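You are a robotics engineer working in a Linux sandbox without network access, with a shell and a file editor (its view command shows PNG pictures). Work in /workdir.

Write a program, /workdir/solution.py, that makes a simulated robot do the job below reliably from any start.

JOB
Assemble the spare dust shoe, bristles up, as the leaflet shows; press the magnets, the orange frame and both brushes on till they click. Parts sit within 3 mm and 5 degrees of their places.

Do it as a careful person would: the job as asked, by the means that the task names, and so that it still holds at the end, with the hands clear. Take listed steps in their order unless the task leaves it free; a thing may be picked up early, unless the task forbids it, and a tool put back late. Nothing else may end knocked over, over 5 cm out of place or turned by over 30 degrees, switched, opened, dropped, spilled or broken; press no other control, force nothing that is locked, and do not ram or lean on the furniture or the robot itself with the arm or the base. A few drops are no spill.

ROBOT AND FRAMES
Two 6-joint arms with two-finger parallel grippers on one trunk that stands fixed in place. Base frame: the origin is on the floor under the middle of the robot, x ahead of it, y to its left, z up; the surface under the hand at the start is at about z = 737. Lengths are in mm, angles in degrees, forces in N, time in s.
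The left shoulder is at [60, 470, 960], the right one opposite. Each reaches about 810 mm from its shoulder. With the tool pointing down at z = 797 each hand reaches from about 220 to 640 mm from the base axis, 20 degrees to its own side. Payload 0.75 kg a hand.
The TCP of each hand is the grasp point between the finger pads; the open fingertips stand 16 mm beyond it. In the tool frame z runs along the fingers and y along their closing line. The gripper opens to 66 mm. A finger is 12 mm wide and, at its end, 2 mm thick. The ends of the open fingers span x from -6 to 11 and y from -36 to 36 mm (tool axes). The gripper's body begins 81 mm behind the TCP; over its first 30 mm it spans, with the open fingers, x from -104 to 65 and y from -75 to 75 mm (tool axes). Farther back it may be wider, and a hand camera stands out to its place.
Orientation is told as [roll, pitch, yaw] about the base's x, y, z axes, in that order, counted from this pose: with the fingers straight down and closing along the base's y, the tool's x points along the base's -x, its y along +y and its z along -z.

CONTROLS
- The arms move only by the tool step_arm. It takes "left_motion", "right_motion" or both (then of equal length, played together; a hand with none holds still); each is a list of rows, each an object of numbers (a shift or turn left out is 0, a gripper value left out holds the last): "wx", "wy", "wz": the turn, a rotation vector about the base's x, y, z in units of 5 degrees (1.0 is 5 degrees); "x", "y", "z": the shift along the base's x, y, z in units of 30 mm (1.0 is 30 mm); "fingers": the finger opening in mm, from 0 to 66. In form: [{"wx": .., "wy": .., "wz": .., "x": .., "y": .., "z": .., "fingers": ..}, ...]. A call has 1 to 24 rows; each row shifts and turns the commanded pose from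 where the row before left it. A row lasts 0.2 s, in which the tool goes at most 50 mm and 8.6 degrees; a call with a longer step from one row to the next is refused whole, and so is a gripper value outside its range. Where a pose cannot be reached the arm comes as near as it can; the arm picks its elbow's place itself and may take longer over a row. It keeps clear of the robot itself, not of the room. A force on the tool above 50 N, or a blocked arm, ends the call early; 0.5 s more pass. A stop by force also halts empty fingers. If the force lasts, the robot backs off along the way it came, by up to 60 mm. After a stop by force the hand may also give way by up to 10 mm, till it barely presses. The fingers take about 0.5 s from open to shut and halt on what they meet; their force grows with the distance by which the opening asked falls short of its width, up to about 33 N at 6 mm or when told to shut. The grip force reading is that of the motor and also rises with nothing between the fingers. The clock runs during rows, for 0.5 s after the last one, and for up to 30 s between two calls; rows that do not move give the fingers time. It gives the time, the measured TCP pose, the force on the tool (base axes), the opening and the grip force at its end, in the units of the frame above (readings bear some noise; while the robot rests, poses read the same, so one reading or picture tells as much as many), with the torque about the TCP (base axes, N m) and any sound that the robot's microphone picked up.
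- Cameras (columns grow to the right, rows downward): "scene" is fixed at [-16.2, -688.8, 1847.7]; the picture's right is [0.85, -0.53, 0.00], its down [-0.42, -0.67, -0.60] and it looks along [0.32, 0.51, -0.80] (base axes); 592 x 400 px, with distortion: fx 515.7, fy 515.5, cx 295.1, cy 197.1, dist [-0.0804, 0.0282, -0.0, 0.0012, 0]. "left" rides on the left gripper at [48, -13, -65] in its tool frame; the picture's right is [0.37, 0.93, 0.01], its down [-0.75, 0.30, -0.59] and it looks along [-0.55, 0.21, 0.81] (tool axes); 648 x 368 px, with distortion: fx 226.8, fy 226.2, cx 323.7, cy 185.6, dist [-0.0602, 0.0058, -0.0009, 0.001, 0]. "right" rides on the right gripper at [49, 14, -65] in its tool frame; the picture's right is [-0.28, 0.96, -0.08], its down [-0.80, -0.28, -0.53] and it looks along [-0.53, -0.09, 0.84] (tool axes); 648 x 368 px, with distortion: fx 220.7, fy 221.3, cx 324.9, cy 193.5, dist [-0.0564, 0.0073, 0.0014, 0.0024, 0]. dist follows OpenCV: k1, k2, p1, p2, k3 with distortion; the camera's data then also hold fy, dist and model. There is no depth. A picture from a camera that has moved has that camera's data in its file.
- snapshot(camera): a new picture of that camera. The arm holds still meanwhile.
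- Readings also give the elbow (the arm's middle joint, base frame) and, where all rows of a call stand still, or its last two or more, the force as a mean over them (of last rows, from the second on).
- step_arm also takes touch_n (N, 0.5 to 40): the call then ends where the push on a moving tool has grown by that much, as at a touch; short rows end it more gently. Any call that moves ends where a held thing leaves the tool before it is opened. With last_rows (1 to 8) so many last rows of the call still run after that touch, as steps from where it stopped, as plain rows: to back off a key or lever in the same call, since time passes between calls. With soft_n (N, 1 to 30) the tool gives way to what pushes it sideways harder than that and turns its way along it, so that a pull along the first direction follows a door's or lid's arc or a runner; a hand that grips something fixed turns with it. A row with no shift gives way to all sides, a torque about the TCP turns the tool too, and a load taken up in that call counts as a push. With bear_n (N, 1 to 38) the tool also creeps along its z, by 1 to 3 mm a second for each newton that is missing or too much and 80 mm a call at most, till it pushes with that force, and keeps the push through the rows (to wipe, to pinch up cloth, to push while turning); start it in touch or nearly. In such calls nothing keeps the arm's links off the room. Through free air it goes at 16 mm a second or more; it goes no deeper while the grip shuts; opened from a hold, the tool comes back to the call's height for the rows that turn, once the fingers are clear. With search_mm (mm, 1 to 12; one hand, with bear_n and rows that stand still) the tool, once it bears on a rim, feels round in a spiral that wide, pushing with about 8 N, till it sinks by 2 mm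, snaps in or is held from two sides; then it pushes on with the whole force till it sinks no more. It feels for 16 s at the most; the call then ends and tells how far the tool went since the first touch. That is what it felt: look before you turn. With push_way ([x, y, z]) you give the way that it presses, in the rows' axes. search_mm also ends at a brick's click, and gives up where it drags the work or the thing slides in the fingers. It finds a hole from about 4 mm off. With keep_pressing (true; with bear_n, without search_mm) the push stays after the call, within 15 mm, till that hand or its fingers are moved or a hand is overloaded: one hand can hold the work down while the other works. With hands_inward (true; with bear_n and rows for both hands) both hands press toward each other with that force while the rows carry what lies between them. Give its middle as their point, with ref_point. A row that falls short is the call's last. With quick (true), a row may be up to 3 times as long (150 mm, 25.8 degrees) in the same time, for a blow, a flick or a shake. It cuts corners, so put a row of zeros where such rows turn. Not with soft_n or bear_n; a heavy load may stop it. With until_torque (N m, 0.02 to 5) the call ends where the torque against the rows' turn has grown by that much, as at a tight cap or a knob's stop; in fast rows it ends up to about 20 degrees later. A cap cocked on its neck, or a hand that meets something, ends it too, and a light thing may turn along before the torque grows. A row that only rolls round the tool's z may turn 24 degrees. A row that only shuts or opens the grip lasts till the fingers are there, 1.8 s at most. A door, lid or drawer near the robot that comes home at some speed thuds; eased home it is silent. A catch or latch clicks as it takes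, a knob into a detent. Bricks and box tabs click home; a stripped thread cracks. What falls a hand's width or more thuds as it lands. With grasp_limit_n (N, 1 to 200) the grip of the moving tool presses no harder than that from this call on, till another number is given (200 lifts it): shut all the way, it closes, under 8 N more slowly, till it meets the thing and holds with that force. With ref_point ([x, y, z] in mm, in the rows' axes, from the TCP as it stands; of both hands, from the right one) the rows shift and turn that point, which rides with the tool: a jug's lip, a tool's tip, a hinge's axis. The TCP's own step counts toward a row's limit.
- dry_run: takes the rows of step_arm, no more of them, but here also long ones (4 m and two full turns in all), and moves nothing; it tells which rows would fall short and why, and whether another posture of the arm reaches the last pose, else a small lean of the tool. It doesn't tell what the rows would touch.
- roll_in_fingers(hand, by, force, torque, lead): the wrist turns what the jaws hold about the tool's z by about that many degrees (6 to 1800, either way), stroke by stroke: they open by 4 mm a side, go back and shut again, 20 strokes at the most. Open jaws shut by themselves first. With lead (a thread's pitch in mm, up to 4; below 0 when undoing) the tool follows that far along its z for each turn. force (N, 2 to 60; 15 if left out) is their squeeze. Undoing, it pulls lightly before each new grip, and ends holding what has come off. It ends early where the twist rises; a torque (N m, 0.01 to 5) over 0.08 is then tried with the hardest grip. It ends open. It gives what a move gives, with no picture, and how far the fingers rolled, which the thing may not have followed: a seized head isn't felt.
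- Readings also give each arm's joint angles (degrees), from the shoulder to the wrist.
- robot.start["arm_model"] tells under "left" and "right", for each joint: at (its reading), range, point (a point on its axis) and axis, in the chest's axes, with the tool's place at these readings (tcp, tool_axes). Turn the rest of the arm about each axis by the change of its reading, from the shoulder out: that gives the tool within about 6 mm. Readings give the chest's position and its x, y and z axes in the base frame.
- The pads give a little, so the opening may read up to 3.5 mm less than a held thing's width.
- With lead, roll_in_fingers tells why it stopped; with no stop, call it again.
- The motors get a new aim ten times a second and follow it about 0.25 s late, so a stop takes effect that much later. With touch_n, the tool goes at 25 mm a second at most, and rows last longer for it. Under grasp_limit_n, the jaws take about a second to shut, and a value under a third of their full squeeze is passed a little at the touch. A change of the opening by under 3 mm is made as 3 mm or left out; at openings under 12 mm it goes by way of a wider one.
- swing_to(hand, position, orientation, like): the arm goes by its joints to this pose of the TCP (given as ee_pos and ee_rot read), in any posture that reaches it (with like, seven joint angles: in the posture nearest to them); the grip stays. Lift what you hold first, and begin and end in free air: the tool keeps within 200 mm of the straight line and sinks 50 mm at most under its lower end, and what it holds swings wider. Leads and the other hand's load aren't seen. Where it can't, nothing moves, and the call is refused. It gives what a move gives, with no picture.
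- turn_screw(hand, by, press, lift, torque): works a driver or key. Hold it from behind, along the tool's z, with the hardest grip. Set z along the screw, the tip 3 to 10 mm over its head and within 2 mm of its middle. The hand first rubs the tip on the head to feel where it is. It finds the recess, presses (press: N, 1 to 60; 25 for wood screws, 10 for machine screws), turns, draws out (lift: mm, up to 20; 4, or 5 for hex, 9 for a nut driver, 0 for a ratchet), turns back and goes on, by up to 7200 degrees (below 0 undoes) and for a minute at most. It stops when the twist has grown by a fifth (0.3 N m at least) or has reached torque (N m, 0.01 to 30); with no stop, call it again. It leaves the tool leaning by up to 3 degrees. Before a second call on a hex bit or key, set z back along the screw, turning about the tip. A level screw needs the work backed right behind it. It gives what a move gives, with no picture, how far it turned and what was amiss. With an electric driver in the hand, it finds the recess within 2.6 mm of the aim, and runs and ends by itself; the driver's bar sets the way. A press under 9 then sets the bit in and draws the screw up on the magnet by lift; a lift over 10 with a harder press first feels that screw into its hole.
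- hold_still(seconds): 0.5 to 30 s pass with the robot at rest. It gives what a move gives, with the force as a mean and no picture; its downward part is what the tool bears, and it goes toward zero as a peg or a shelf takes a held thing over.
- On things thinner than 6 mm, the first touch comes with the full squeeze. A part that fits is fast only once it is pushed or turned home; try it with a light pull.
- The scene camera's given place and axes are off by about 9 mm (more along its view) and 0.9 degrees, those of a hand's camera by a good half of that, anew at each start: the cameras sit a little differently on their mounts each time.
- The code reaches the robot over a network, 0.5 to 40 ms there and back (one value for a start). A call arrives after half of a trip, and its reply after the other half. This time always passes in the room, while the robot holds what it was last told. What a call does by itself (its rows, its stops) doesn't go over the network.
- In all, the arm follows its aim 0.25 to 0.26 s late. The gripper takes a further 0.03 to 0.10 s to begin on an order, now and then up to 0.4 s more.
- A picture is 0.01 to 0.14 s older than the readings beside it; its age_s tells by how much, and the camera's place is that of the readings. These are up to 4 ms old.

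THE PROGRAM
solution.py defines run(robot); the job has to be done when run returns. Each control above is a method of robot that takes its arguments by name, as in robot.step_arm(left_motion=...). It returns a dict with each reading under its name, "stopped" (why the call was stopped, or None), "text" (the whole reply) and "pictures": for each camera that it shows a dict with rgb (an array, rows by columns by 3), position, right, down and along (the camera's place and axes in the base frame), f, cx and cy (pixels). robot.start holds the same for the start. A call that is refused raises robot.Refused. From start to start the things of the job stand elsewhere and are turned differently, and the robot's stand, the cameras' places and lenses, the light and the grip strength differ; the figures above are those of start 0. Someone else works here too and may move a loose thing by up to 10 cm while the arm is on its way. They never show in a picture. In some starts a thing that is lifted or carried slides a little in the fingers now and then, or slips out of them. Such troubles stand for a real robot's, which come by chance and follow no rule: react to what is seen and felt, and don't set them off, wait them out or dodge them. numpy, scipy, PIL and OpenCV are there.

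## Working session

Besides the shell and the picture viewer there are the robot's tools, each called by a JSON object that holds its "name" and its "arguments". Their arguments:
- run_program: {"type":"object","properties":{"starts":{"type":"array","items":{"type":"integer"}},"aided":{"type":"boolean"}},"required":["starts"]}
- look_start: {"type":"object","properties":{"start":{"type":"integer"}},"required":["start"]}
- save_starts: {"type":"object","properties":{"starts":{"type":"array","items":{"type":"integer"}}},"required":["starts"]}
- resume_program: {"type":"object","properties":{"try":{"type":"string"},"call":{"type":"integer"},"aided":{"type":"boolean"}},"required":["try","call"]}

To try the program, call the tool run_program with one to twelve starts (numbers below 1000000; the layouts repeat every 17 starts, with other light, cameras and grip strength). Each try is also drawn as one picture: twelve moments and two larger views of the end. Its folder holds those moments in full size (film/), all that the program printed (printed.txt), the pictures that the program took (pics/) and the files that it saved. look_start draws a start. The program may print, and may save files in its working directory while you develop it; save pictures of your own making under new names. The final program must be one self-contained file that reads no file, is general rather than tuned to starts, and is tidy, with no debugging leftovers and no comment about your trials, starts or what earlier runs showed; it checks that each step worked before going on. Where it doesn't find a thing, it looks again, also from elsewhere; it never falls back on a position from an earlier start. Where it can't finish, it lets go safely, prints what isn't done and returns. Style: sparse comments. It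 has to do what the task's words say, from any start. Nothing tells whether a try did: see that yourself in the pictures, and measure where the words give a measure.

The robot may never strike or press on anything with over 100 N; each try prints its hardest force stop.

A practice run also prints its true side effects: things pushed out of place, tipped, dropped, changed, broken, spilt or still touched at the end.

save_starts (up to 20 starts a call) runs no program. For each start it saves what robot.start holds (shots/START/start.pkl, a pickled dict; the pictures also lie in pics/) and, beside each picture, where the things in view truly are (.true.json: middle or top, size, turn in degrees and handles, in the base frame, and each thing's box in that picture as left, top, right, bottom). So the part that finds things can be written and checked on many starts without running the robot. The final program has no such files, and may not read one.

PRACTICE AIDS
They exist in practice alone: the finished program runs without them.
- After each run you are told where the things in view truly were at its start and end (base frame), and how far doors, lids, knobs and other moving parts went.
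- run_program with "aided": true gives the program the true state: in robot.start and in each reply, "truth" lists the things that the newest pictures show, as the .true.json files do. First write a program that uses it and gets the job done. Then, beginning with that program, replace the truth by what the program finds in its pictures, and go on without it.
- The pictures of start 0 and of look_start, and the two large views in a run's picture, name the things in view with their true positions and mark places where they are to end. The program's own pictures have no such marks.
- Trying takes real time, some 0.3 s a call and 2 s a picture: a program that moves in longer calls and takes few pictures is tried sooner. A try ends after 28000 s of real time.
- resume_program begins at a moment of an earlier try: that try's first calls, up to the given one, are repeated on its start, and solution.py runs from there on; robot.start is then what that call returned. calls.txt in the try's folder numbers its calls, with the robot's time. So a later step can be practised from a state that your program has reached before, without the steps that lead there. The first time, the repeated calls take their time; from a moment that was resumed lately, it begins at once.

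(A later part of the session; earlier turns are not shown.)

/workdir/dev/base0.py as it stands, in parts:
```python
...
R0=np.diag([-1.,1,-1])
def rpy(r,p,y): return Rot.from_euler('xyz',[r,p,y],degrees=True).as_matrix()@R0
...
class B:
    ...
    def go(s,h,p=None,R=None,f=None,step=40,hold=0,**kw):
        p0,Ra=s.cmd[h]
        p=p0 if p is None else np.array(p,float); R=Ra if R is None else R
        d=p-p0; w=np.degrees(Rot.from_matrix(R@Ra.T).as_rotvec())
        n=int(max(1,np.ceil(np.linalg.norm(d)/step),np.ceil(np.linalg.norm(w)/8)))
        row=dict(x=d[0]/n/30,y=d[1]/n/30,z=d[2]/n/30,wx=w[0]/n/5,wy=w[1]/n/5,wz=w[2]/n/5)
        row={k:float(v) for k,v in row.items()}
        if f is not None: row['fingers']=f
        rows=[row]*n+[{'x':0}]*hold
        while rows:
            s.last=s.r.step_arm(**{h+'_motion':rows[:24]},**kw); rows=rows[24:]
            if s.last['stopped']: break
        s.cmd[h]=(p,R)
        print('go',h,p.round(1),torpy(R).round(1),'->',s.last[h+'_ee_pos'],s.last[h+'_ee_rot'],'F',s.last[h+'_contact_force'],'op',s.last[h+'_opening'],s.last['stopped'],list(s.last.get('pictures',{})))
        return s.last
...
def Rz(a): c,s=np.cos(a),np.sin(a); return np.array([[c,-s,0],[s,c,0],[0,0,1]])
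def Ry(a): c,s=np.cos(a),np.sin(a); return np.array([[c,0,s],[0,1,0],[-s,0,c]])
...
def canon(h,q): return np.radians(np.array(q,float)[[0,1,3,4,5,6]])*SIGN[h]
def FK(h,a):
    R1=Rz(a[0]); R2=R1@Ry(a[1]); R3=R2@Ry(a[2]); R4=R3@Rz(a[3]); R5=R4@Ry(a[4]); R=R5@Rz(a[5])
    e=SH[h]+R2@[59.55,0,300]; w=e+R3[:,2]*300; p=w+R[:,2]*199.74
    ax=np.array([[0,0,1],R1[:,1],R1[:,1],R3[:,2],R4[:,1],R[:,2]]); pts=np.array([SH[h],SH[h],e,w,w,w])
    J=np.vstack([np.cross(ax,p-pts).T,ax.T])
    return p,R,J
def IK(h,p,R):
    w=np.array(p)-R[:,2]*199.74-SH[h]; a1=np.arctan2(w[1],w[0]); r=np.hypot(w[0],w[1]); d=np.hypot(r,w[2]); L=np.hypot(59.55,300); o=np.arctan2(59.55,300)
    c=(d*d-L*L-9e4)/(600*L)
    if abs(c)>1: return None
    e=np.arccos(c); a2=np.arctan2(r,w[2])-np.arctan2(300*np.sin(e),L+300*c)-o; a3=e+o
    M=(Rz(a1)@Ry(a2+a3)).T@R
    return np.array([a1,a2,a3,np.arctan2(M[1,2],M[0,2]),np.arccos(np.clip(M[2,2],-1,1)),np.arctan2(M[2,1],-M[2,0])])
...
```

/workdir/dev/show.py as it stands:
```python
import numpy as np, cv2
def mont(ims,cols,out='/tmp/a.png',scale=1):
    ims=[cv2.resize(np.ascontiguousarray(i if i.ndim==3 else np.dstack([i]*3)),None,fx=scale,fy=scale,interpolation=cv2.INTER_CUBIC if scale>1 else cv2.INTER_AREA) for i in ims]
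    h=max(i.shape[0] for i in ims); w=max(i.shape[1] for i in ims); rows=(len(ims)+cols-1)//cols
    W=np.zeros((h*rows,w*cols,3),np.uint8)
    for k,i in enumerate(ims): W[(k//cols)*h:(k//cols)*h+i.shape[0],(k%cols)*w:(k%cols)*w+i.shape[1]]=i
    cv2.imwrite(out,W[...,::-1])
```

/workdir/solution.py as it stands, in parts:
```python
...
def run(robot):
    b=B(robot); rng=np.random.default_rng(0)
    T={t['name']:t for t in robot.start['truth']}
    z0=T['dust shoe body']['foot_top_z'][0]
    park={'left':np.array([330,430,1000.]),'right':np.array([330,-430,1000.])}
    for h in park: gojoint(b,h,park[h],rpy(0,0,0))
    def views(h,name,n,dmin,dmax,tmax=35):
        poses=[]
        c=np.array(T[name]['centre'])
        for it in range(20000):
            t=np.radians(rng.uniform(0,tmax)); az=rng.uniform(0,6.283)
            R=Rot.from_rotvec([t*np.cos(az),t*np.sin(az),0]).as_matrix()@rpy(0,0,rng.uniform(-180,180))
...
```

View /tmp/a.png

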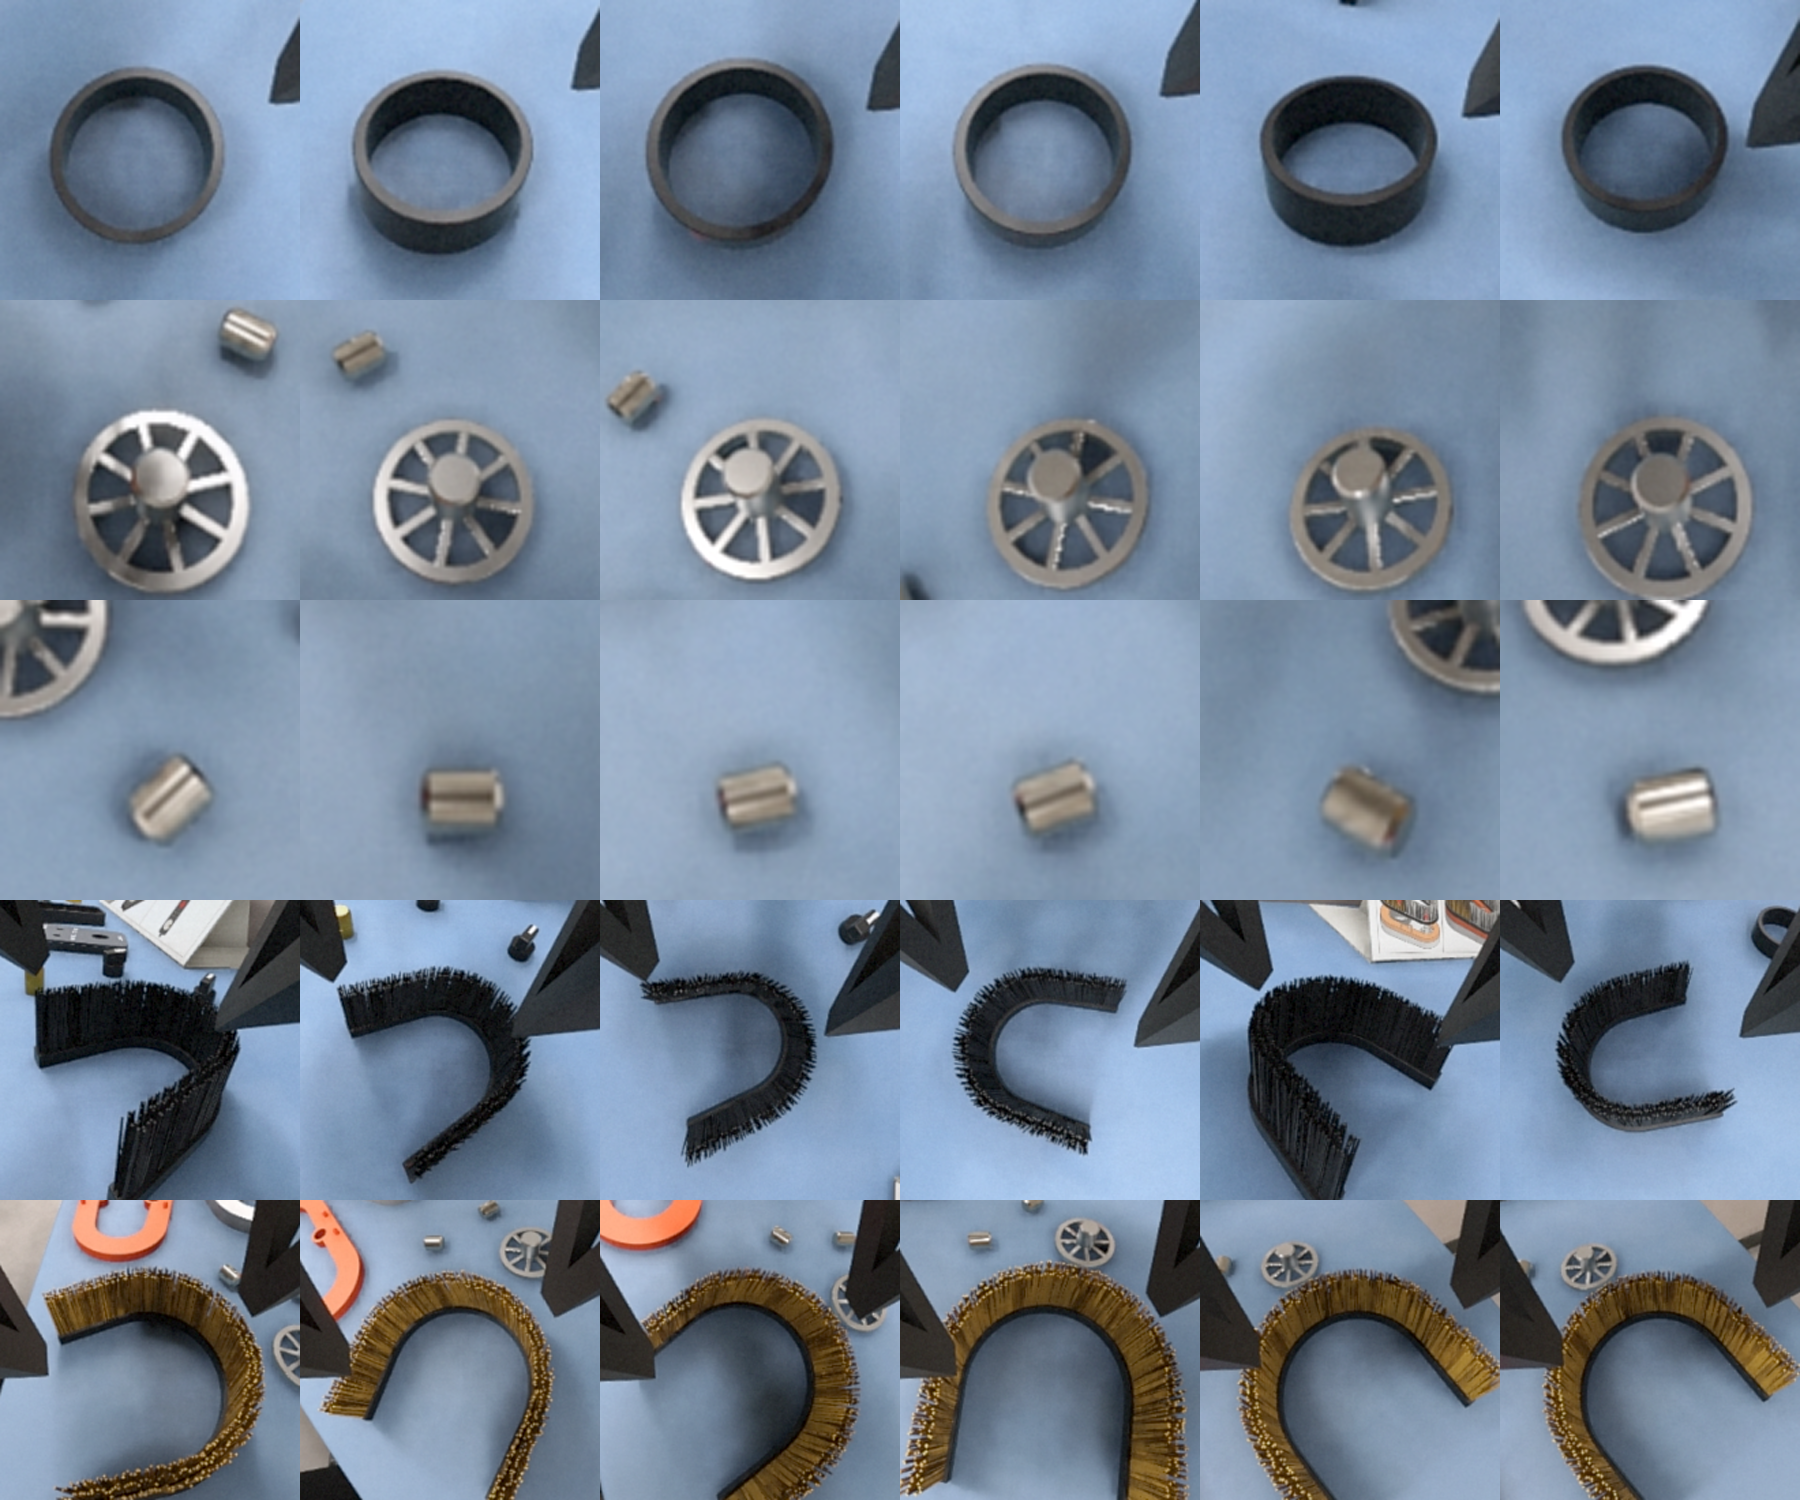

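```bash
cd /workdir; cat > dev/geo0.py <<'EOF'
import numpy as np, cv2, pickle, sys
from scipy.spatial.transform import Rotation as Rot
from scipy.optimize import least_squares
from scipy.ndimage import map_coordinates, gaussian_filter1d
from base0 import *
from show import mont
np.set_printoptions(precision=2,suppress=True,linewidth=200)
def rv(v): return cv2.Rodrigues(np.array(v,float))[0]
class Cam:
    def __init__(s,p):
        s.rgb=p['rgb']; s.p=np.array(p['position'],float); U,_,V=np.linalg.svd(np.array([p['right'],p['down'],p['along']]).T); s.R=U@V
        s.f=np.array([p['f'],p['fy']]); s.c=np.array([p['cx'],p['cy']]); s.k=np.array(p['dist'],float)
        s.p0=s.p.copy(); s.R0=s.R.copy(); s.im=s.rgb.astype(np.float32)
    def proj(s,X,p=None,R=None):
        p=s.p if p is None else p; R=s.R if R is None else R
        Y=(X-p)@R; z=np.maximum(Y[...,2],1); x=Y[...,0]/z; y=Y[...,1]/z; r=np.minimum(x*x+y*y,9); k=s.k
        g=1+r*(k[0]+r*(k[1]+r*k[4]))
        return np.stack([x*g+2*k[2]*x*y+k[3]*(r+2*x*x),y*g+k[2]*(r+2*y*y)+2*k[3]*x*y],-1)*s.f+s.c
    def ray(s,uv):
        K=np.array([[s.f[0],0,s.c[0]],[0,s.f[1],s.c[1]],[0,0,1]])
        x=cv2.undistortPointsIter(np.array(uv,float).reshape(-1,1,2),K,s.k,None,None,(3,50,1e-6)).reshape(-1,2)
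        return np.c_[x,np.ones(len(x))]@s.R.T
def samp(im,uv): return cv2.remap(im,uv[...,0].astype(np.float32),uv[...,1].astype(np.float32),cv2.INTER_CUBIC,borderMode=cv2.BORDER_REPLICATE)
def circ(cx,cy,r,z,n,sg=1):
    a=np.arange(n)*2*np.pi/n; N=np.c_[np.cos(a),np.sin(a),0*a]
    return N*r+[cx,cy,z],N*sg
def egg(x1,r1,x2,r2,z,sg=1):
    b=np.arccos((r1-r2)/(x2-x1))
    a1=np.linspace(b,2*np.pi-b,40); a2=np.linspace(-b,b,34); t=np.linspace(0,1,22)[1:-1]
    a=np.r_[a1,np.full(20,-b),a2,np.full(20,b)]; w=np.r_[a1*0,t,a2*0+1,t[::-1]]
    N=np.c_[np.cos(a),np.sin(a),0*a]
    return N*(r1+(r2-r1)*w)[:,None]+np.c_[x1+(x2-x1)*w,0*a,0*a+z],N*sg
def edges(cam,X,N,rad,chan,thr=4):
    uv=cam.proj(X); T=np.cross([0,0,1],N); t=cam.proj(X+.1*T)-uv; n=np.c_[t[:,1],-t[:,0]]; n/=np.linalg.norm(n,axis=1)[:,None]+1e-9
    n*=np.sign(((cam.proj(X+.1*N)-uv)*n).sum(1))[:,None]
    s=np.arange(-rad-2,rad+2.01,.25); P=samp(chan,uv[:,None]+n[:,None]*s[None,:,None])
    g=-gaussian_filter1d(P,2.5,axis=1,order=1)*4; g[:,:8]=0; g[:,-8:]=0
    i=g.argmax(1).clip(1,len(s)-2); r=np.arange(len(i)); a,b,c=g[r,i-1],g[r,i],g[r,i+1]
    d=s[i]+.25*.5*(a-c)/np.minimum(a-2*b+c,-1e-6)
    okk=(b>thr)&(i>8)&(i<len(s)-9)&(uv>4).all(1)&(uv<[644,364]).all(1)&(samp(cam.im.max(2),uv[:,None]+n[:,None]*s[None,:,None]).min(1)>45)
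    return uv+n*d[:,None],n,okk
def draw(cam,Xs,sc=2,pts=None):
    im=cv2.resize(cam.rgb,None,fx=sc,fy=sc,interpolation=cv2.INTER_CUBIC)
    for u in (cam.proj(Xs)+.5)*sc-.5: cv2.circle(im,tuple(np.round(u*16).astype(int)),14,(255,0,0),-1,cv2.LINE_AA,4)
    if pts is not None:
        for u in (pts+.5)*sc-.5: cv2.circle(im,tuple(np.round(u*16).astype(int)),14,(0,255,0),-1,cv2.LINE_AA,4)
    return im
EOF
cat > dev/fitbody.py <<'EOF'
from geo0 import *
L=pickle.load(open('../runs/004_start1/log.pkl','rb'))
idx=[i for i,l in enumerate(L) if l[0]=='dust shoe body']
Rb=Rz(np.radians(-91)); pb=np.array([450,79,749.2])
def model(g):
    r1,r2,h1,q1,h2,q2,mx,my,mr=g
    parts=[egg(-89+r1,r1,89-r2,r2,0),circ(h1,0,q1,0,40,-1),circ(h2,0,q2,0,32,-1),circ(mx,my,mr,0,12,-1),circ(mx,-my,mr,0,12,-1)]
    return np.vstack([p[0] for p in parts])@Rb.T+pb,np.vstack([p[1] for p in parts])@Rb.T
g=np.array([50.5,42,-38,29,47,22,9,26,7.])
cams=[Cam(L[i][2]['pictures'][L[i][1]]) for i in idx]
for c in cams: c.bias=0
def fitcam(c,rad):
    X,N=model(g); e,n,o=edges(c,X,N,rad,c.im[...,0]); c.obs=(e,n,o)
    def f(x): return np.r_[(((c.proj(X,c.p+x[:3],rv(x[3:6]/100)@c.R)-e)*n).sum(1)+x[6])[o],x[6]*(1 if rad<3 else 30)]
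    r=least_squares(f,np.zeros(7),loss='cauchy',f_scale=rad/6); c.p=c.p+r.x[:3]; c.R=rv(r.x[3:6]/100)@c.R; c.bias=r.x[6]; c.err=np.median(abs(r.fun))
for rad in (16,12,8,5,4,3,2,2,2):
    for c in cams: fitcam(c,rad)
    if rad>8: continue
    A=np.zeros((9,9)); bb=np.zeros(9)
    for c in cams:
        e,n,o=c.obs
        def f(x): return (((c.proj(model(g+x[7:])[0],c.p+x[:3],rv(x[3:6]/100)@c.R)-e)*n).sum(1)+c.bias+x[6])[o]
        r=f(np.zeros(16)); J=np.array([(f(np.eye(16)[k]*1e-3)-r)*1e3 for k in range(16)]).T; w=1/(1+(r/(rad/6))**2)
        H=J.T@(J*w[:,None])+np.eye(16)*1e-4; v=J.T@(r*w); K=H[7:,:7]@np.linalg.inv(H[:7,:7]); A+=H[7:,7:]-K@H[:7,7:]; bb+=v[7:]-K@v[:7]
    g=g-np.linalg.solve(A,bb); print(rad,g)
for i,c in zip(idx,cams):
    h=L[i][1]; l=L[i][3]; dR=c.R@c.R0.T; pt=np.array(l[h+'_ee_pos'])
    print(i,h[0],np.degrees(canon(h,l[h+'_joint angles'])).round(0),'dcam',c.p-c.p0,'dR',np.degrees(Rot.from_matrix(dR).as_rotvec()),'e %.2f b %.2f'%(c.err,c.bias),c.obs[2].sum())
pickle.dump({i:(c.p,c.R) for i,c in zip(idx,cams)},open('/tmp/cams.pkl','wb'))
mont([draw(c,model(g)[0],3)[0:600,500:1400] for c in cams[::8]],2)
EOF
cd dev; time python3 fitbody.py
```

```text
8 [ 50.73  41.95 -38.49  28.07  47.09  21.1    6.55  27.27   5.85]
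5 [ 50.69  41.92 -38.46  28.1   47.19  21.21   6.43  27.27   6.08]
4 [ 50.67  41.9  -38.45  28.18  47.24  21.32   6.4   27.27   6.18]
3 [ 50.65  41.89 -38.44  28.22  47.25  21.37   6.38  27.27   6.2 ]
2 [ 50.64  41.88 -38.44  28.25  47.25  21.41   6.37  27.27   6.21]
2 [ 50.63  41.87 -38.44  28.25  47.24  21.42   6.37  27.27   6.22]
2 [ 50.63  41.87 -38.44  28.26  47.24  21.42   6.36  27.27   6.22]
6 l [ -44.   33.   92.   -4.   38. -165.] dcam [ 4.9   3.83 -1.8 ] dR [0.41 1.39 1.27] e 0.07 b 0.16 184
7 l [ -47.   48.   60.    4.   73. -152.] dcam [ 5.31  3.24 -1.41] dR [0.44 1.45 1.08] e 0.08 b 0.17 175
8 l [ -53.   36.   76.   14.   60. -136.] dcam [ 6.17  1.29 -0.96] dR [0.57 1.07 1.47] e 0.08 b 0.17 200
9 l [ -49.   29.   99.   12.   30. -127.] dcam [ 7.05  1.03 -0.34] dR [0.53 0.92 1.75] e 0.09 b 0.18 183
10 l [ -47.   48.   54.    1.   80. -108.] dcam [ 4.7   0.63 -0.3 ] dR [0.19 1.   0.87] e 0.08 b 0.19 199
11 l [-46.  48.  63.   2.  68. -87.] dcam [ 4.26 -0.31 -0.32] dR [0.04 0.8  1.06] e 0.07 b 0.18 175
12 l [-44.  49.  54.  -3.  80. -75.] dcam [ 3.16 -1.    0.16] dR [-0.06  0.8   0.83] e 0.08 b 0.18 199
13 l [-46.  44.  68.   3.  65. -58.] dcam [ 2.8  -1.55  0.06] dR [-0.16  0.81  1.08] e 0.09 b 0.16 190
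14 l [-33.  30.  94. -31.  47. -24.] dcam [ 2.76 -2.28  2.12] dR [-0.79  0.69  0.99] e 0.07 b 0.16 198
15 l [-42.  32.  80.  -7.  61. -19.] dcam [-0.53 -1.74  0.34] dR [-0.68  0.53  1.01] e 0.09 b 0.19 194
16 l [-44.  41.  66.  -1.  72.  38.] dcam [-2.29  1.   -0.2 ] dR [-0.81  1.33  1.  ] e 0.07 b 0.15 210
17 l [-51.  49.  53.  12.  83.  44.] dcam [-2.64  2.35 -1.08] dR [-0.54  1.27  1.09] e 0.08 b 0.18 208
18 l [-45.  34.  78.   2.  61.  62.] dcam [-2.19  2.46 -1.4 ] dR [-0.67  1.59  1.01] e 0.07 b 0.17 209
19 l [-37.  29. 102. -31.  31.  64.] dcam [-2.21 -1.16 -0.97] dR [-1.23  1.07  0.98] e 0.08 b 0.15 209
20 l [-34.  29. 102. -39.  34.  68.] dcam [-2.07 -1.81 -0.18] dR [-1.35  1.    0.99] e 0.08 b 0.17 207
21 l [-52.  58.  34.  13.  96. 113.] dcam [ 0.59  5.74 -1.39] dR [-0.07  1.9   1.01] e 0.07 b 0.18 194
22 l [-52.  48.  62.  15.  72. 119.] dcam [ 1.12  5.76 -1.66] dR [0.21 1.65 1.34] e 0.08 b 0.12 191
23 l [-45.  51.  44.   1.  88. 142.] dcam [ 2.27  5.56 -1.79] dR [-0.02  2.13  0.8 ] e 0.09 b 0.20 184
24 l [-54.  55.  47.  17.  85. 147.] dcam [ 4.23  5.64 -1.75] dR [0.46 2.12 1.27] e 0.09 b 0.13 199
25 l [-32.  55.  42. -20.  90. 150.] dcam [ 0.55  4.85 -1.54] dR [-0.51  1.95  0.19] e 0.08 b 0.19 205
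26 l [-38.  47.  60. -11.  74. 157.] dcam [ 2.03  4.87 -2.17] dR [-0.21  2.09  0.58] e 0.09 b 0.18 181
27 l [-46.  47.  53.   3.  80. 159.] dcam [ 3.97  5.11 -1.87] dR [0.24 2.13 0.87] e 0.09 b 0.28 188
52 r [  60.   49.   57.  -15.   54. -162.] dcam [ -8.82  -5.8  -12.01] dR [-1.4  -1.33  2.22] e 0.07 b 0.14 179
53 r [  52.   54.   47.    6.   60. -152.] dcam [-12.86  -0.03  -9.26] dR [-1.21 -1.25  2.32] e 0.09 b 0.14 184
54 r [ 52.  52.  58.   7.  49. -48.] dcam [ 1.09 13.75 -2.58] dR [-0.66 -1.2   2.6 ] e 0.08 b 0.21 189
55 r [ 45.  56.  52.  28.  58. -46.] dcam [ 4.   12.96 -1.58] dR [-0.28 -1.45  2.31] e 0.07 b 0.20 191
56 r [ 49.  62.  38.  15.  65. -30.] dcam [ 5.12 12.59 -3.53] dR [-0.41 -1.36  2.33] e 0.07 b 0.19 174
57 r [ 52.  53.  56.   9.  51. -20.] dcam [ 6.77 11.29 -3.01] dR [-0.56 -1.44  2.48] e 0.07 b 0.20 180
58 r [ 50.  48.  69.  19.  37. -17.] dcam [ 8.73 10.   -1.84] dR [-0.54 -1.63  2.46] e 0.07 b 0.17 181
59 r [46. 51. 57. 25. 56. -8.] dcam [ 9.66  8.36 -5.2 ] dR [-0.33 -1.77  2.22] e 0.08 b 0.20 196
60 r [48. 46. 72. 25. 38. -6.] dcam [10.66  7.33 -3.43] dR [-0.54 -1.84  2.32] e 0.07 b 0.18 182
61 r [51. 53. 56. 10. 49. -0.] dcam [10.44  8.87 -3.41] dR [-0.61 -1.56  2.38] e 0.06 b 0.18 167
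62 r [ 61.  58.  45. -17.  61.  16.] dcam [10.25  8.66 -2.53] dR [-0.93 -1.19  2.4 ] e 0.06 b 0.19 181
63 r [48. 58. 38. 16. 73. 22.] dcam [10.84  4.6  -8.01] dR [-0.37 -1.74  2.18] e 0.07 b 0.20 186
64 r [ 68.  58.  48. -34.  63.  46.] dcam [11.77  5.11 -0.16] dR [-1.22 -1.28  2.37] e 0.09 b 0.17 191
65 r [58. 41. 79. -9. 31. 46.] dcam [12.26  2.76 -2.72] dR [-0.96 -1.81  2.44] e 0.07 b 0.16 182
66 r [ 61.  48.  60. -16.  52.  52.] dcam [12.56  2.21 -2.75] dR [-1.09 -1.58  2.36] e 0.08 b 0.26 192
67 r [ 59.  47.  72. -18.  34.  58.] dcam [12.65  1.46 -2.37] dR [-1.09 -1.77  2.42] e 0.08 b 0.23 175
68 r [56. 54. 50. -1. 57. 74.] dcam [10.55 -4.23 -7.5 ] dR [-1.08 -1.85  2.26] e 0.07 b 0.20 173
69 r [46. 56. 47. 24. 61. 82.] dcam [  5.15  -6.21 -13.06] dR [-0.82 -1.88  2.15] e 0.07 b 0.14 168
70 r [ 58.  57.  46. -10.  59. 137.] dcam [  1.37 -10.8   -9.74] dR [-1.47 -1.57  2.3 ] e 0.07 b 0.15 152
71 r [ 60.  56.  47. -13.  60. 141.] dcam [  0.63 -11.12  -9.89] dR [-1.54 -1.69  2.27] e 0.07 b 0.17 155
72 r [ 44.  54.  47.  24.  64. 147.] dcam [ -8.1   -6.45 -12.14] dR [-0.97 -1.52  2.21] e 0.08 b 0.17 168
73 r [ 50.  44.  68.  15.  42. 155.] dcam [ -7.71  -6.2  -12.96] dR [-1.1  -1.69  2.32] e 0.07 b 0.17 166
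real	0m7.141s
user	0m6.956s
sys	0m0.335s
```

View /tmp/a.png

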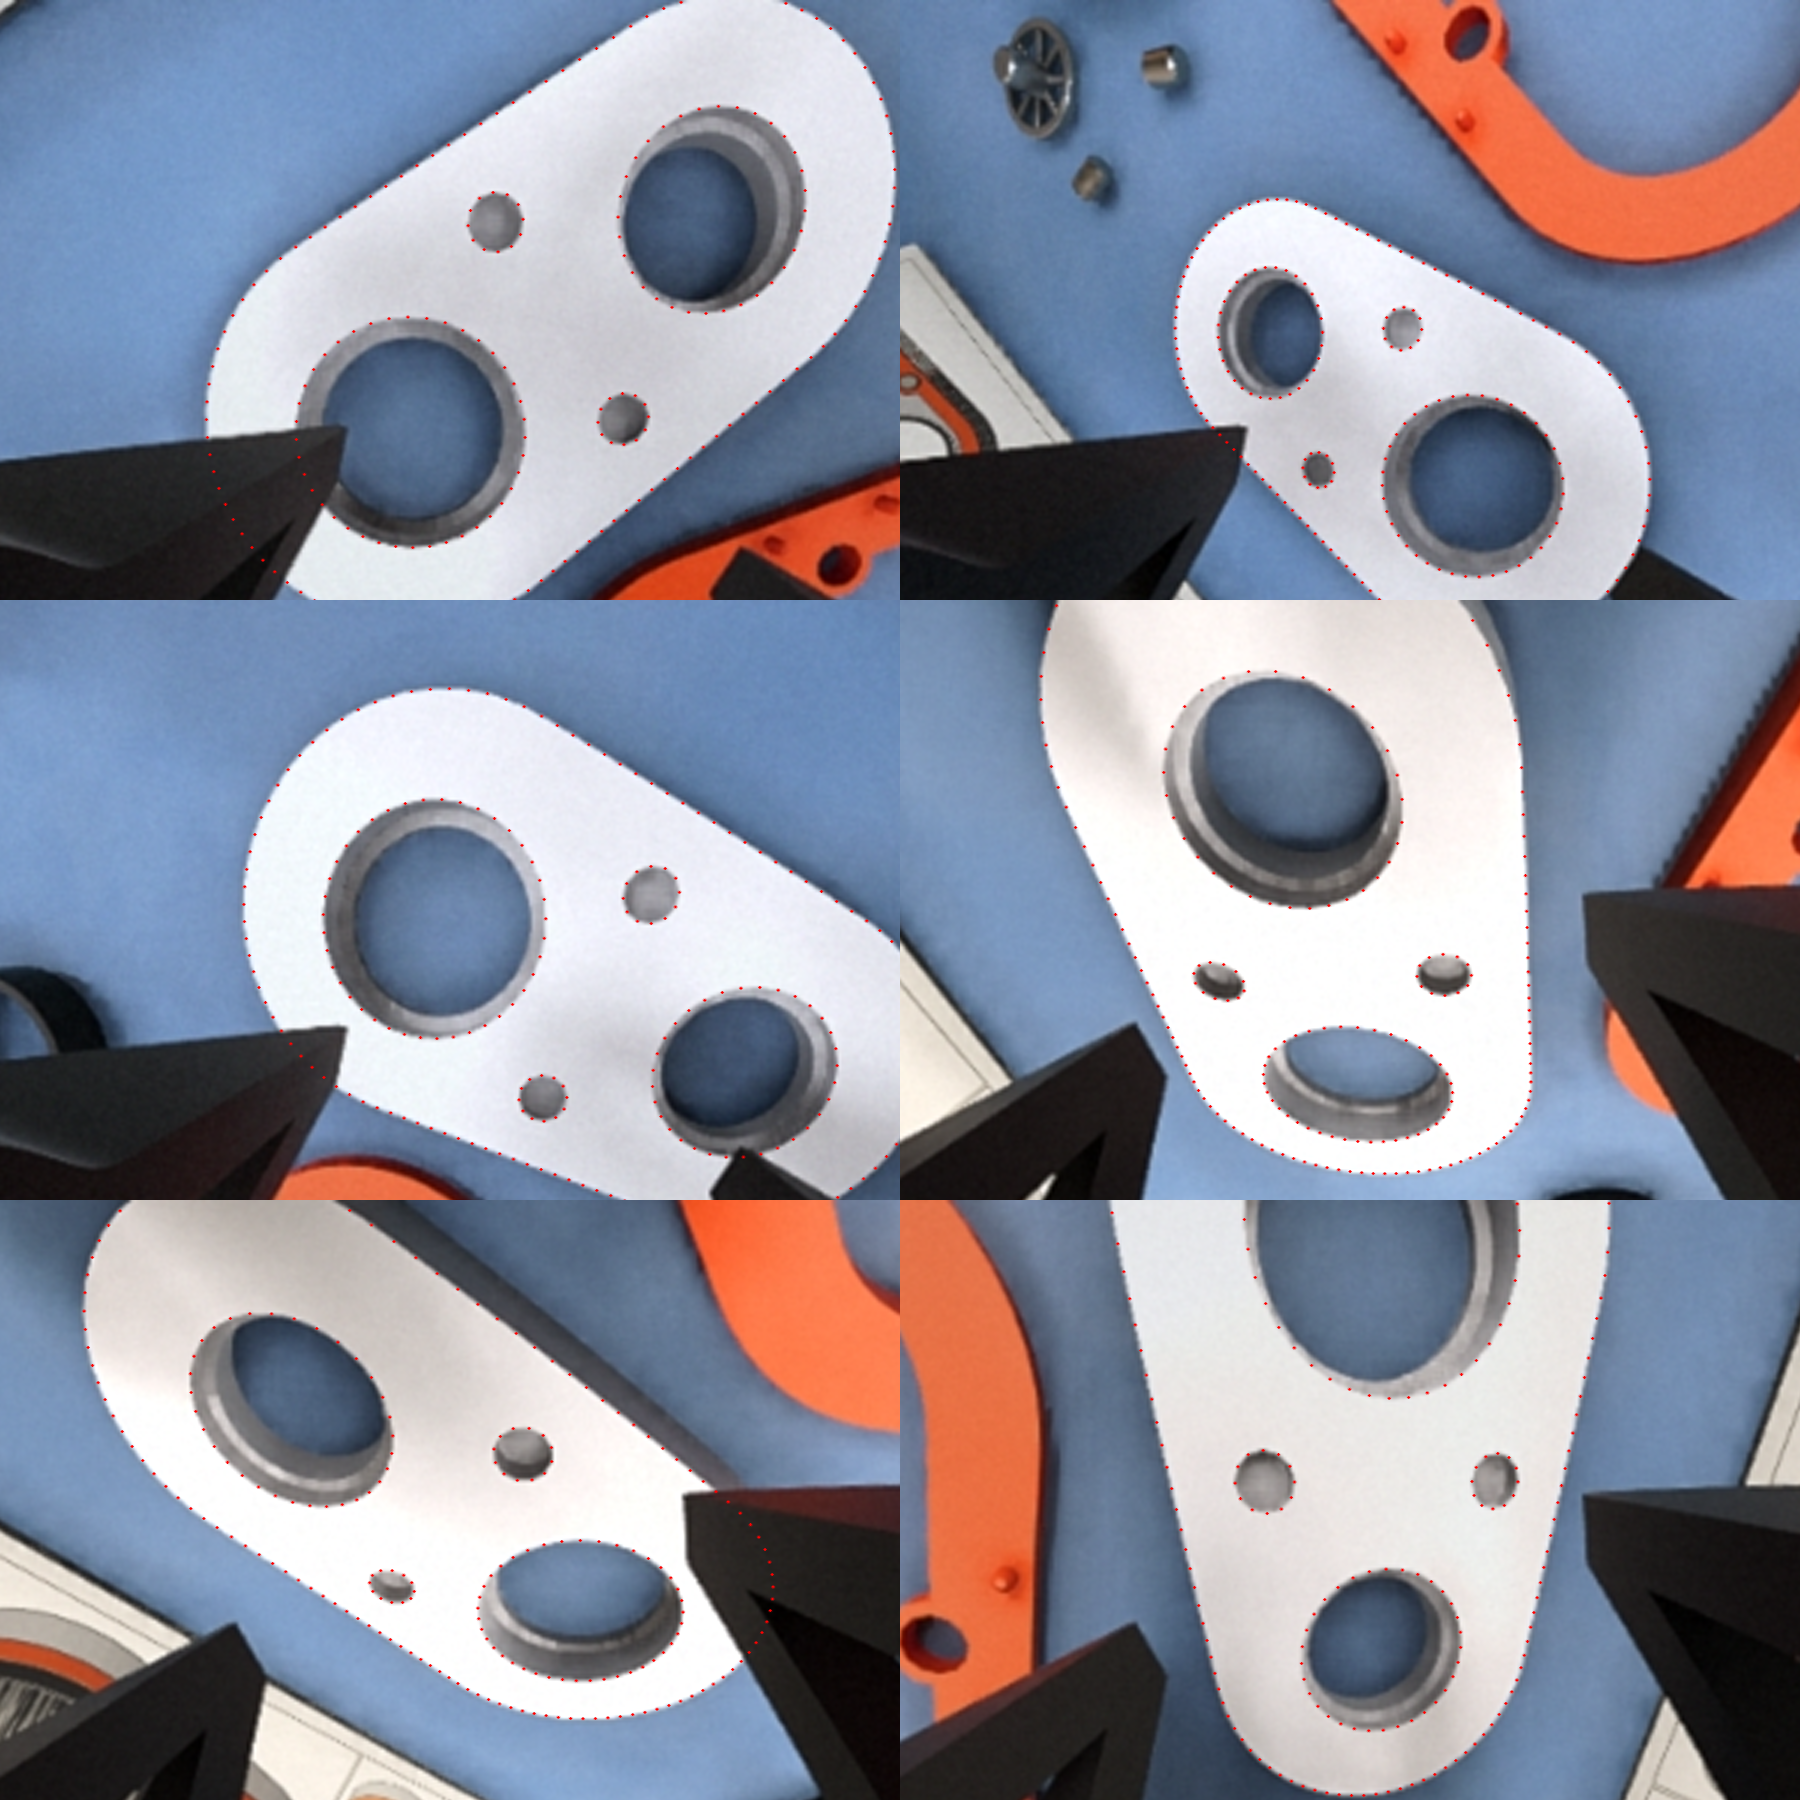

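```bash
cd /workdir/dev; cat > fitkin.py <<'EOF'
from geo0 import *
L=pickle.load(open('../runs/004_start1/log.pkl','rb'))
C=pickle.load(open('/tmp/cams.pkl','rb'))
def grav(h,a):
    R1=Rz(a[0]); R2=R1@Ry(a[1]); R3=R2@Ry(a[2]); R4=R3@Rz(a[3]); R5=R4@Ry(a[4]); R=R5@Rz(a[5])
    S=np.zeros(3); e=R2@[59.55,0,300]; w=e+R3[:,2]*300
    ax=np.array([[0,0,1],R1[:,1],R1[:,1],R3[:,2],R4[:,1],R[:,2]]); pts=np.array([S,S,e,w,w,w])
    ms=[(1,.79,R2@[20,0,226]),(2,.32,e+R3[:,2]*105),(3,.41,e+R3[:,2]*251),(4,.115,w+R[:,2]*46),(5,.6,w+R@[-24,0,108])]
    t=np.zeros(6)
    for k,m,c in ms:
        for j in range(k+1): t[j]+=np.cross(c-pts[j],[0,0,-9.81*m])@ax[j]/1000
    return t
for h in ('left','right'):
    D=[]
    for i in C:
        if L[i][1]!=h: continue
        l=L[i][3]; c=Cam(L[i][2]['pictures'][h]); pt=np.array(l[h+'_ee_pos']); Rt=rpy(*l[h+'_ee_rot'])
        D.append((i,canon(h,l[h+'_joint angles']),Rt.T@(c.p-pt),Rt.T@c.R,c,IK(h,*L[i][4]),IK(h,pt,Rt)))
    mp=np.mean([d[2] for d in D],0); mR=Rot.from_matrix([d[3] for d in D]).mean().as_matrix()
    print(h,'mount sd',np.std([d[2] for d in D],0))
    A=[IK(h,d[4].p-d[4].R@mR.T@mp,d[4].R@mR.T) for d in D]
    print('joint vs cam IK',np.degrees(np.std([a-d[1] for a,d in zip(A,D)],0)),np.degrees(np.std([d[6]-d[1] for a,d in zip(A,D)],0)))
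    G=[grav(h,a) for a in A]
    for name,sg,sb,sh in (('off',1e-4,1e-4,1e-4),('off+sag',1,1e-4,1e-4),('off+sag+back',1,1,1e-4),('off+sag+hyst',1,1e-4,1)):
        def f(x):
            r=[]
            for a,d,g in zip(A,D,G):
                p,R,_=FK(h,a+np.radians(x[:6]+x[12:18]*g+x[18:24]*np.tanh(g/.03))+x[24:30]*(d[5]-a))
                r+=[(p+R@(mp+x[6:9])-C[d[0]][0])/.2,np.degrees(Rot.from_matrix(R@rv(np.radians(x[9:12]))@mR@C[d[0]][1].T).as_rotvec())/.08]
            return np.r_[np.concatenate(r),x[:6]/3,x[6:9]/10,x[9:12]/1,x[12:18]/sg,x[18:24]/sb,x[24:30]/sh]
        r=least_squares(f,np.zeros(30)); e=r.fun[:6*len(D)].reshape(-1,6)
        print(name,'rms',np.sqrt((e**2).mean(0))*[.2,.2,.2,.08,.08,.08]); print('   off',r.x[:6],'mount',r.x[6:12],'sag',r.x[12:18],'back',r.x[18:24],r.x[24:])
    print('G',np.mean(G,0),np.std(G,0))
    print('cmd-read',np.degrees(np.mean([d[5]-d[1] for d in D],0)),np.degrees(np.std([d[5]-d[1] for d in D],0)))
    E=np.array([d[5]-d[1] for d in D]); T=np.array([FK(h,d[1])[2].T@np.r_[np.array(L[d[0]][3][h+'_contact_force'])/1000,L[d[0]][3][h+'_ft_torque']] for d in D])
    print('k',[np.polyfit(E[:,j],T[:,j],1).round(2) for j in range(6)],[np.corrcoef(E[:,j],T[:,j])[0,1].round(2) for j in range(6)])
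EOF
python3 fitkin.py
```

```text
left mount sd [0.17 0.1  0.19]
joint vs cam IK [0.03 0.04 0.06 0.05 0.05 0.05] [0.04 0.05 0.08 0.05 0.08 0.05]
off rms [0.56 0.38 0.27 0.1  0.15 0.05]
   off [ 0.51  0.36 -0.6  -1.12  1.03 -0.13] mount [ 0.38 -2.92  0.53  0.09 -0.63  0.01] sag [-0. -0. -0. -0.  0. -0.] back [-0.  0. -0. -0.  0. -0.] [ 0.  0. -0.  0.  0. -0.]
off+sag rms [0.52 0.34 0.24 0.11 0.17 0.05]
   off [ 0.51  0.58 -0.65 -1.14  1.01 -0.13] mount [ 0.4  -2.94  0.3   0.1  -0.62  0.01] sag [-0.   -0.02  0.01 -0.35  0.02 -0.67] back [-0.  0. -0.  0.  0. -0.] [ 0. -0. -0.  0.  0. -0.]
off+sag+back rms [0.52 0.34 0.23 0.11 0.17 0.06]
   off [ 0.51  0.52 -0.58 -1.13  1.02 -0.13] mount [ 0.4  -2.94  0.31  0.1  -0.62  0.01] sag [ 0.   -0.02  0.01 -0.55 -0.   -0.12] back [-0.    0.06 -0.06  0.03  0.   -0.04] [ 0. -0. -0.  0.  0. -0.]
off+sag+hyst rms [0.5  0.28 0.25 0.08 0.15 0.06]
   off [ 0.51  0.46 -0.49 -1.12  1.01 -0.14] mount [ 0.48 -2.9   0.46  0.13 -0.63  0.01] sag [-0.   -0.01 -0.04 -0.29 -0.1  -1.17] back [-0.  0. -0.  0.  0. -0.] [ 0.09 -0.02 -0.03  0.07 -0.01  0.05]
G [ 0.    7.94  3.2   0.    0.01 -0.01] [0.   0.71 0.16 0.14 0.13 0.02]
cmd-read [ 0.08 -0.56  0.38 -0.31 -1.7   0.42] [0.45 1.12 1.88 1.17 1.73 1.06]
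k [array([-25.45,  -0.07]), array([20.29,  0.71]), array([-20.89,   0.39]), array([-2.26, -0.08]), array([3.9 , 0.31]), array([ 0.76, -0.08])] [np.float64(-0.38), np.float64(0.32), np.float64(-0.2), np.float64(-0.3), np.float64(0.05), np.float64(0.22)]
right mount sd [0.15 0.15 0.14]
joint vs cam IK [0.04 0.05 0.08 0.05 0.05 0.04] [0.04 0.04 0.07 0.07 0.06 0.06]
off rms [0.31 0.33 0.44 0.09 0.13 0.07]
   off [ 0.29  0.14  0.14 -1.05 -0.22 -1.75] mount [-12.8   -1.27   5.52  -0.15  -0.35  -0.21] sag [ 0. -0. -0. -0. -0. -0.] back [ 0.  0.  0. -0.  0. -0.] [-0.  0. -0.  0.  0. -0.]
off+sag rms [0.31 0.33 0.43 0.08 0.12 0.08]
   off [ 0.29  0.27  0.31 -1.06 -0.17 -1.73] mount [-12.71  -1.26   5.29  -0.15  -0.31  -0.21] sag [ 0.   -0.01 -0.06 -0.21 -0.31 -0.76] back [ 0.  0.  0. -0.  0. -0.] [-0.  0. -0.  0.  0. -0.]
off+sag+back rms [0.31 0.33 0.42 0.08 0.12 0.09]
   off [ 0.29  0.24  0.3  -1.07 -1.14 -1.73] mount [-12.71  -1.26   5.3   -0.15  -0.31  -0.21] sag [-0.   -0.01 -0.06 -0.06 -0.36 -0.6 ] back [ 0.    0.03  0.03 -0.03  0.99 -0.01] [-0.  0. -0.  0.  0. -0.]
off+sag+hyst rms [0.31 0.31 0.42 0.09 0.11 0.08]
   off [ 0.29  0.41  0.46 -1.07 -0.14 -1.73] mount [-12.88  -1.05   5.22  -0.2   -0.37  -0.21] sag [-0.   -0.02 -0.1  -0.15 -0.28 -0.79] back [-0.  0.  0. -0.  0. -0.] [-0.04  0.02  0.01  0.04  0.05  0.02]
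G [ 0.    8.89  3.54 -0.01  0.25  0.02] [0.   0.33 0.1  0.19 0.11 0.03]
cmd-read [ 0.06 -0.68 -0.55 -0.23 -0.31  0.54] [0.35 1.05 1.41 1.28 1.38 1.12]
k [array([-0.75, -0.07]), array([15.5 ,  0.57]), array([-68.43,  -0.7 ]), array([-1.2 , -0.09]), array([29.5 ,  0.21]), array([-0.72, -0.07])] [np.float64(-0.0), np.float64(0.28), np.float64(-0.53), np.float64(-0.15), np.float64(0.28), np.float64(-0.19)]
```

```bash
cd /workdir/dev; python3 -c "
from geo0 import *
L=pickle.load(open('../runs/004_start1/log.pkl','rb'))
ims=[(255*(L[i][2]['pictures'][L[i][1]]['rgb']/255.)**0.55).astype(np.uint8) for i in (5,2,4,51,48,50)]
mont([i[40:,30:620] for i in ims],3)
"
```

```text
(no output)
```

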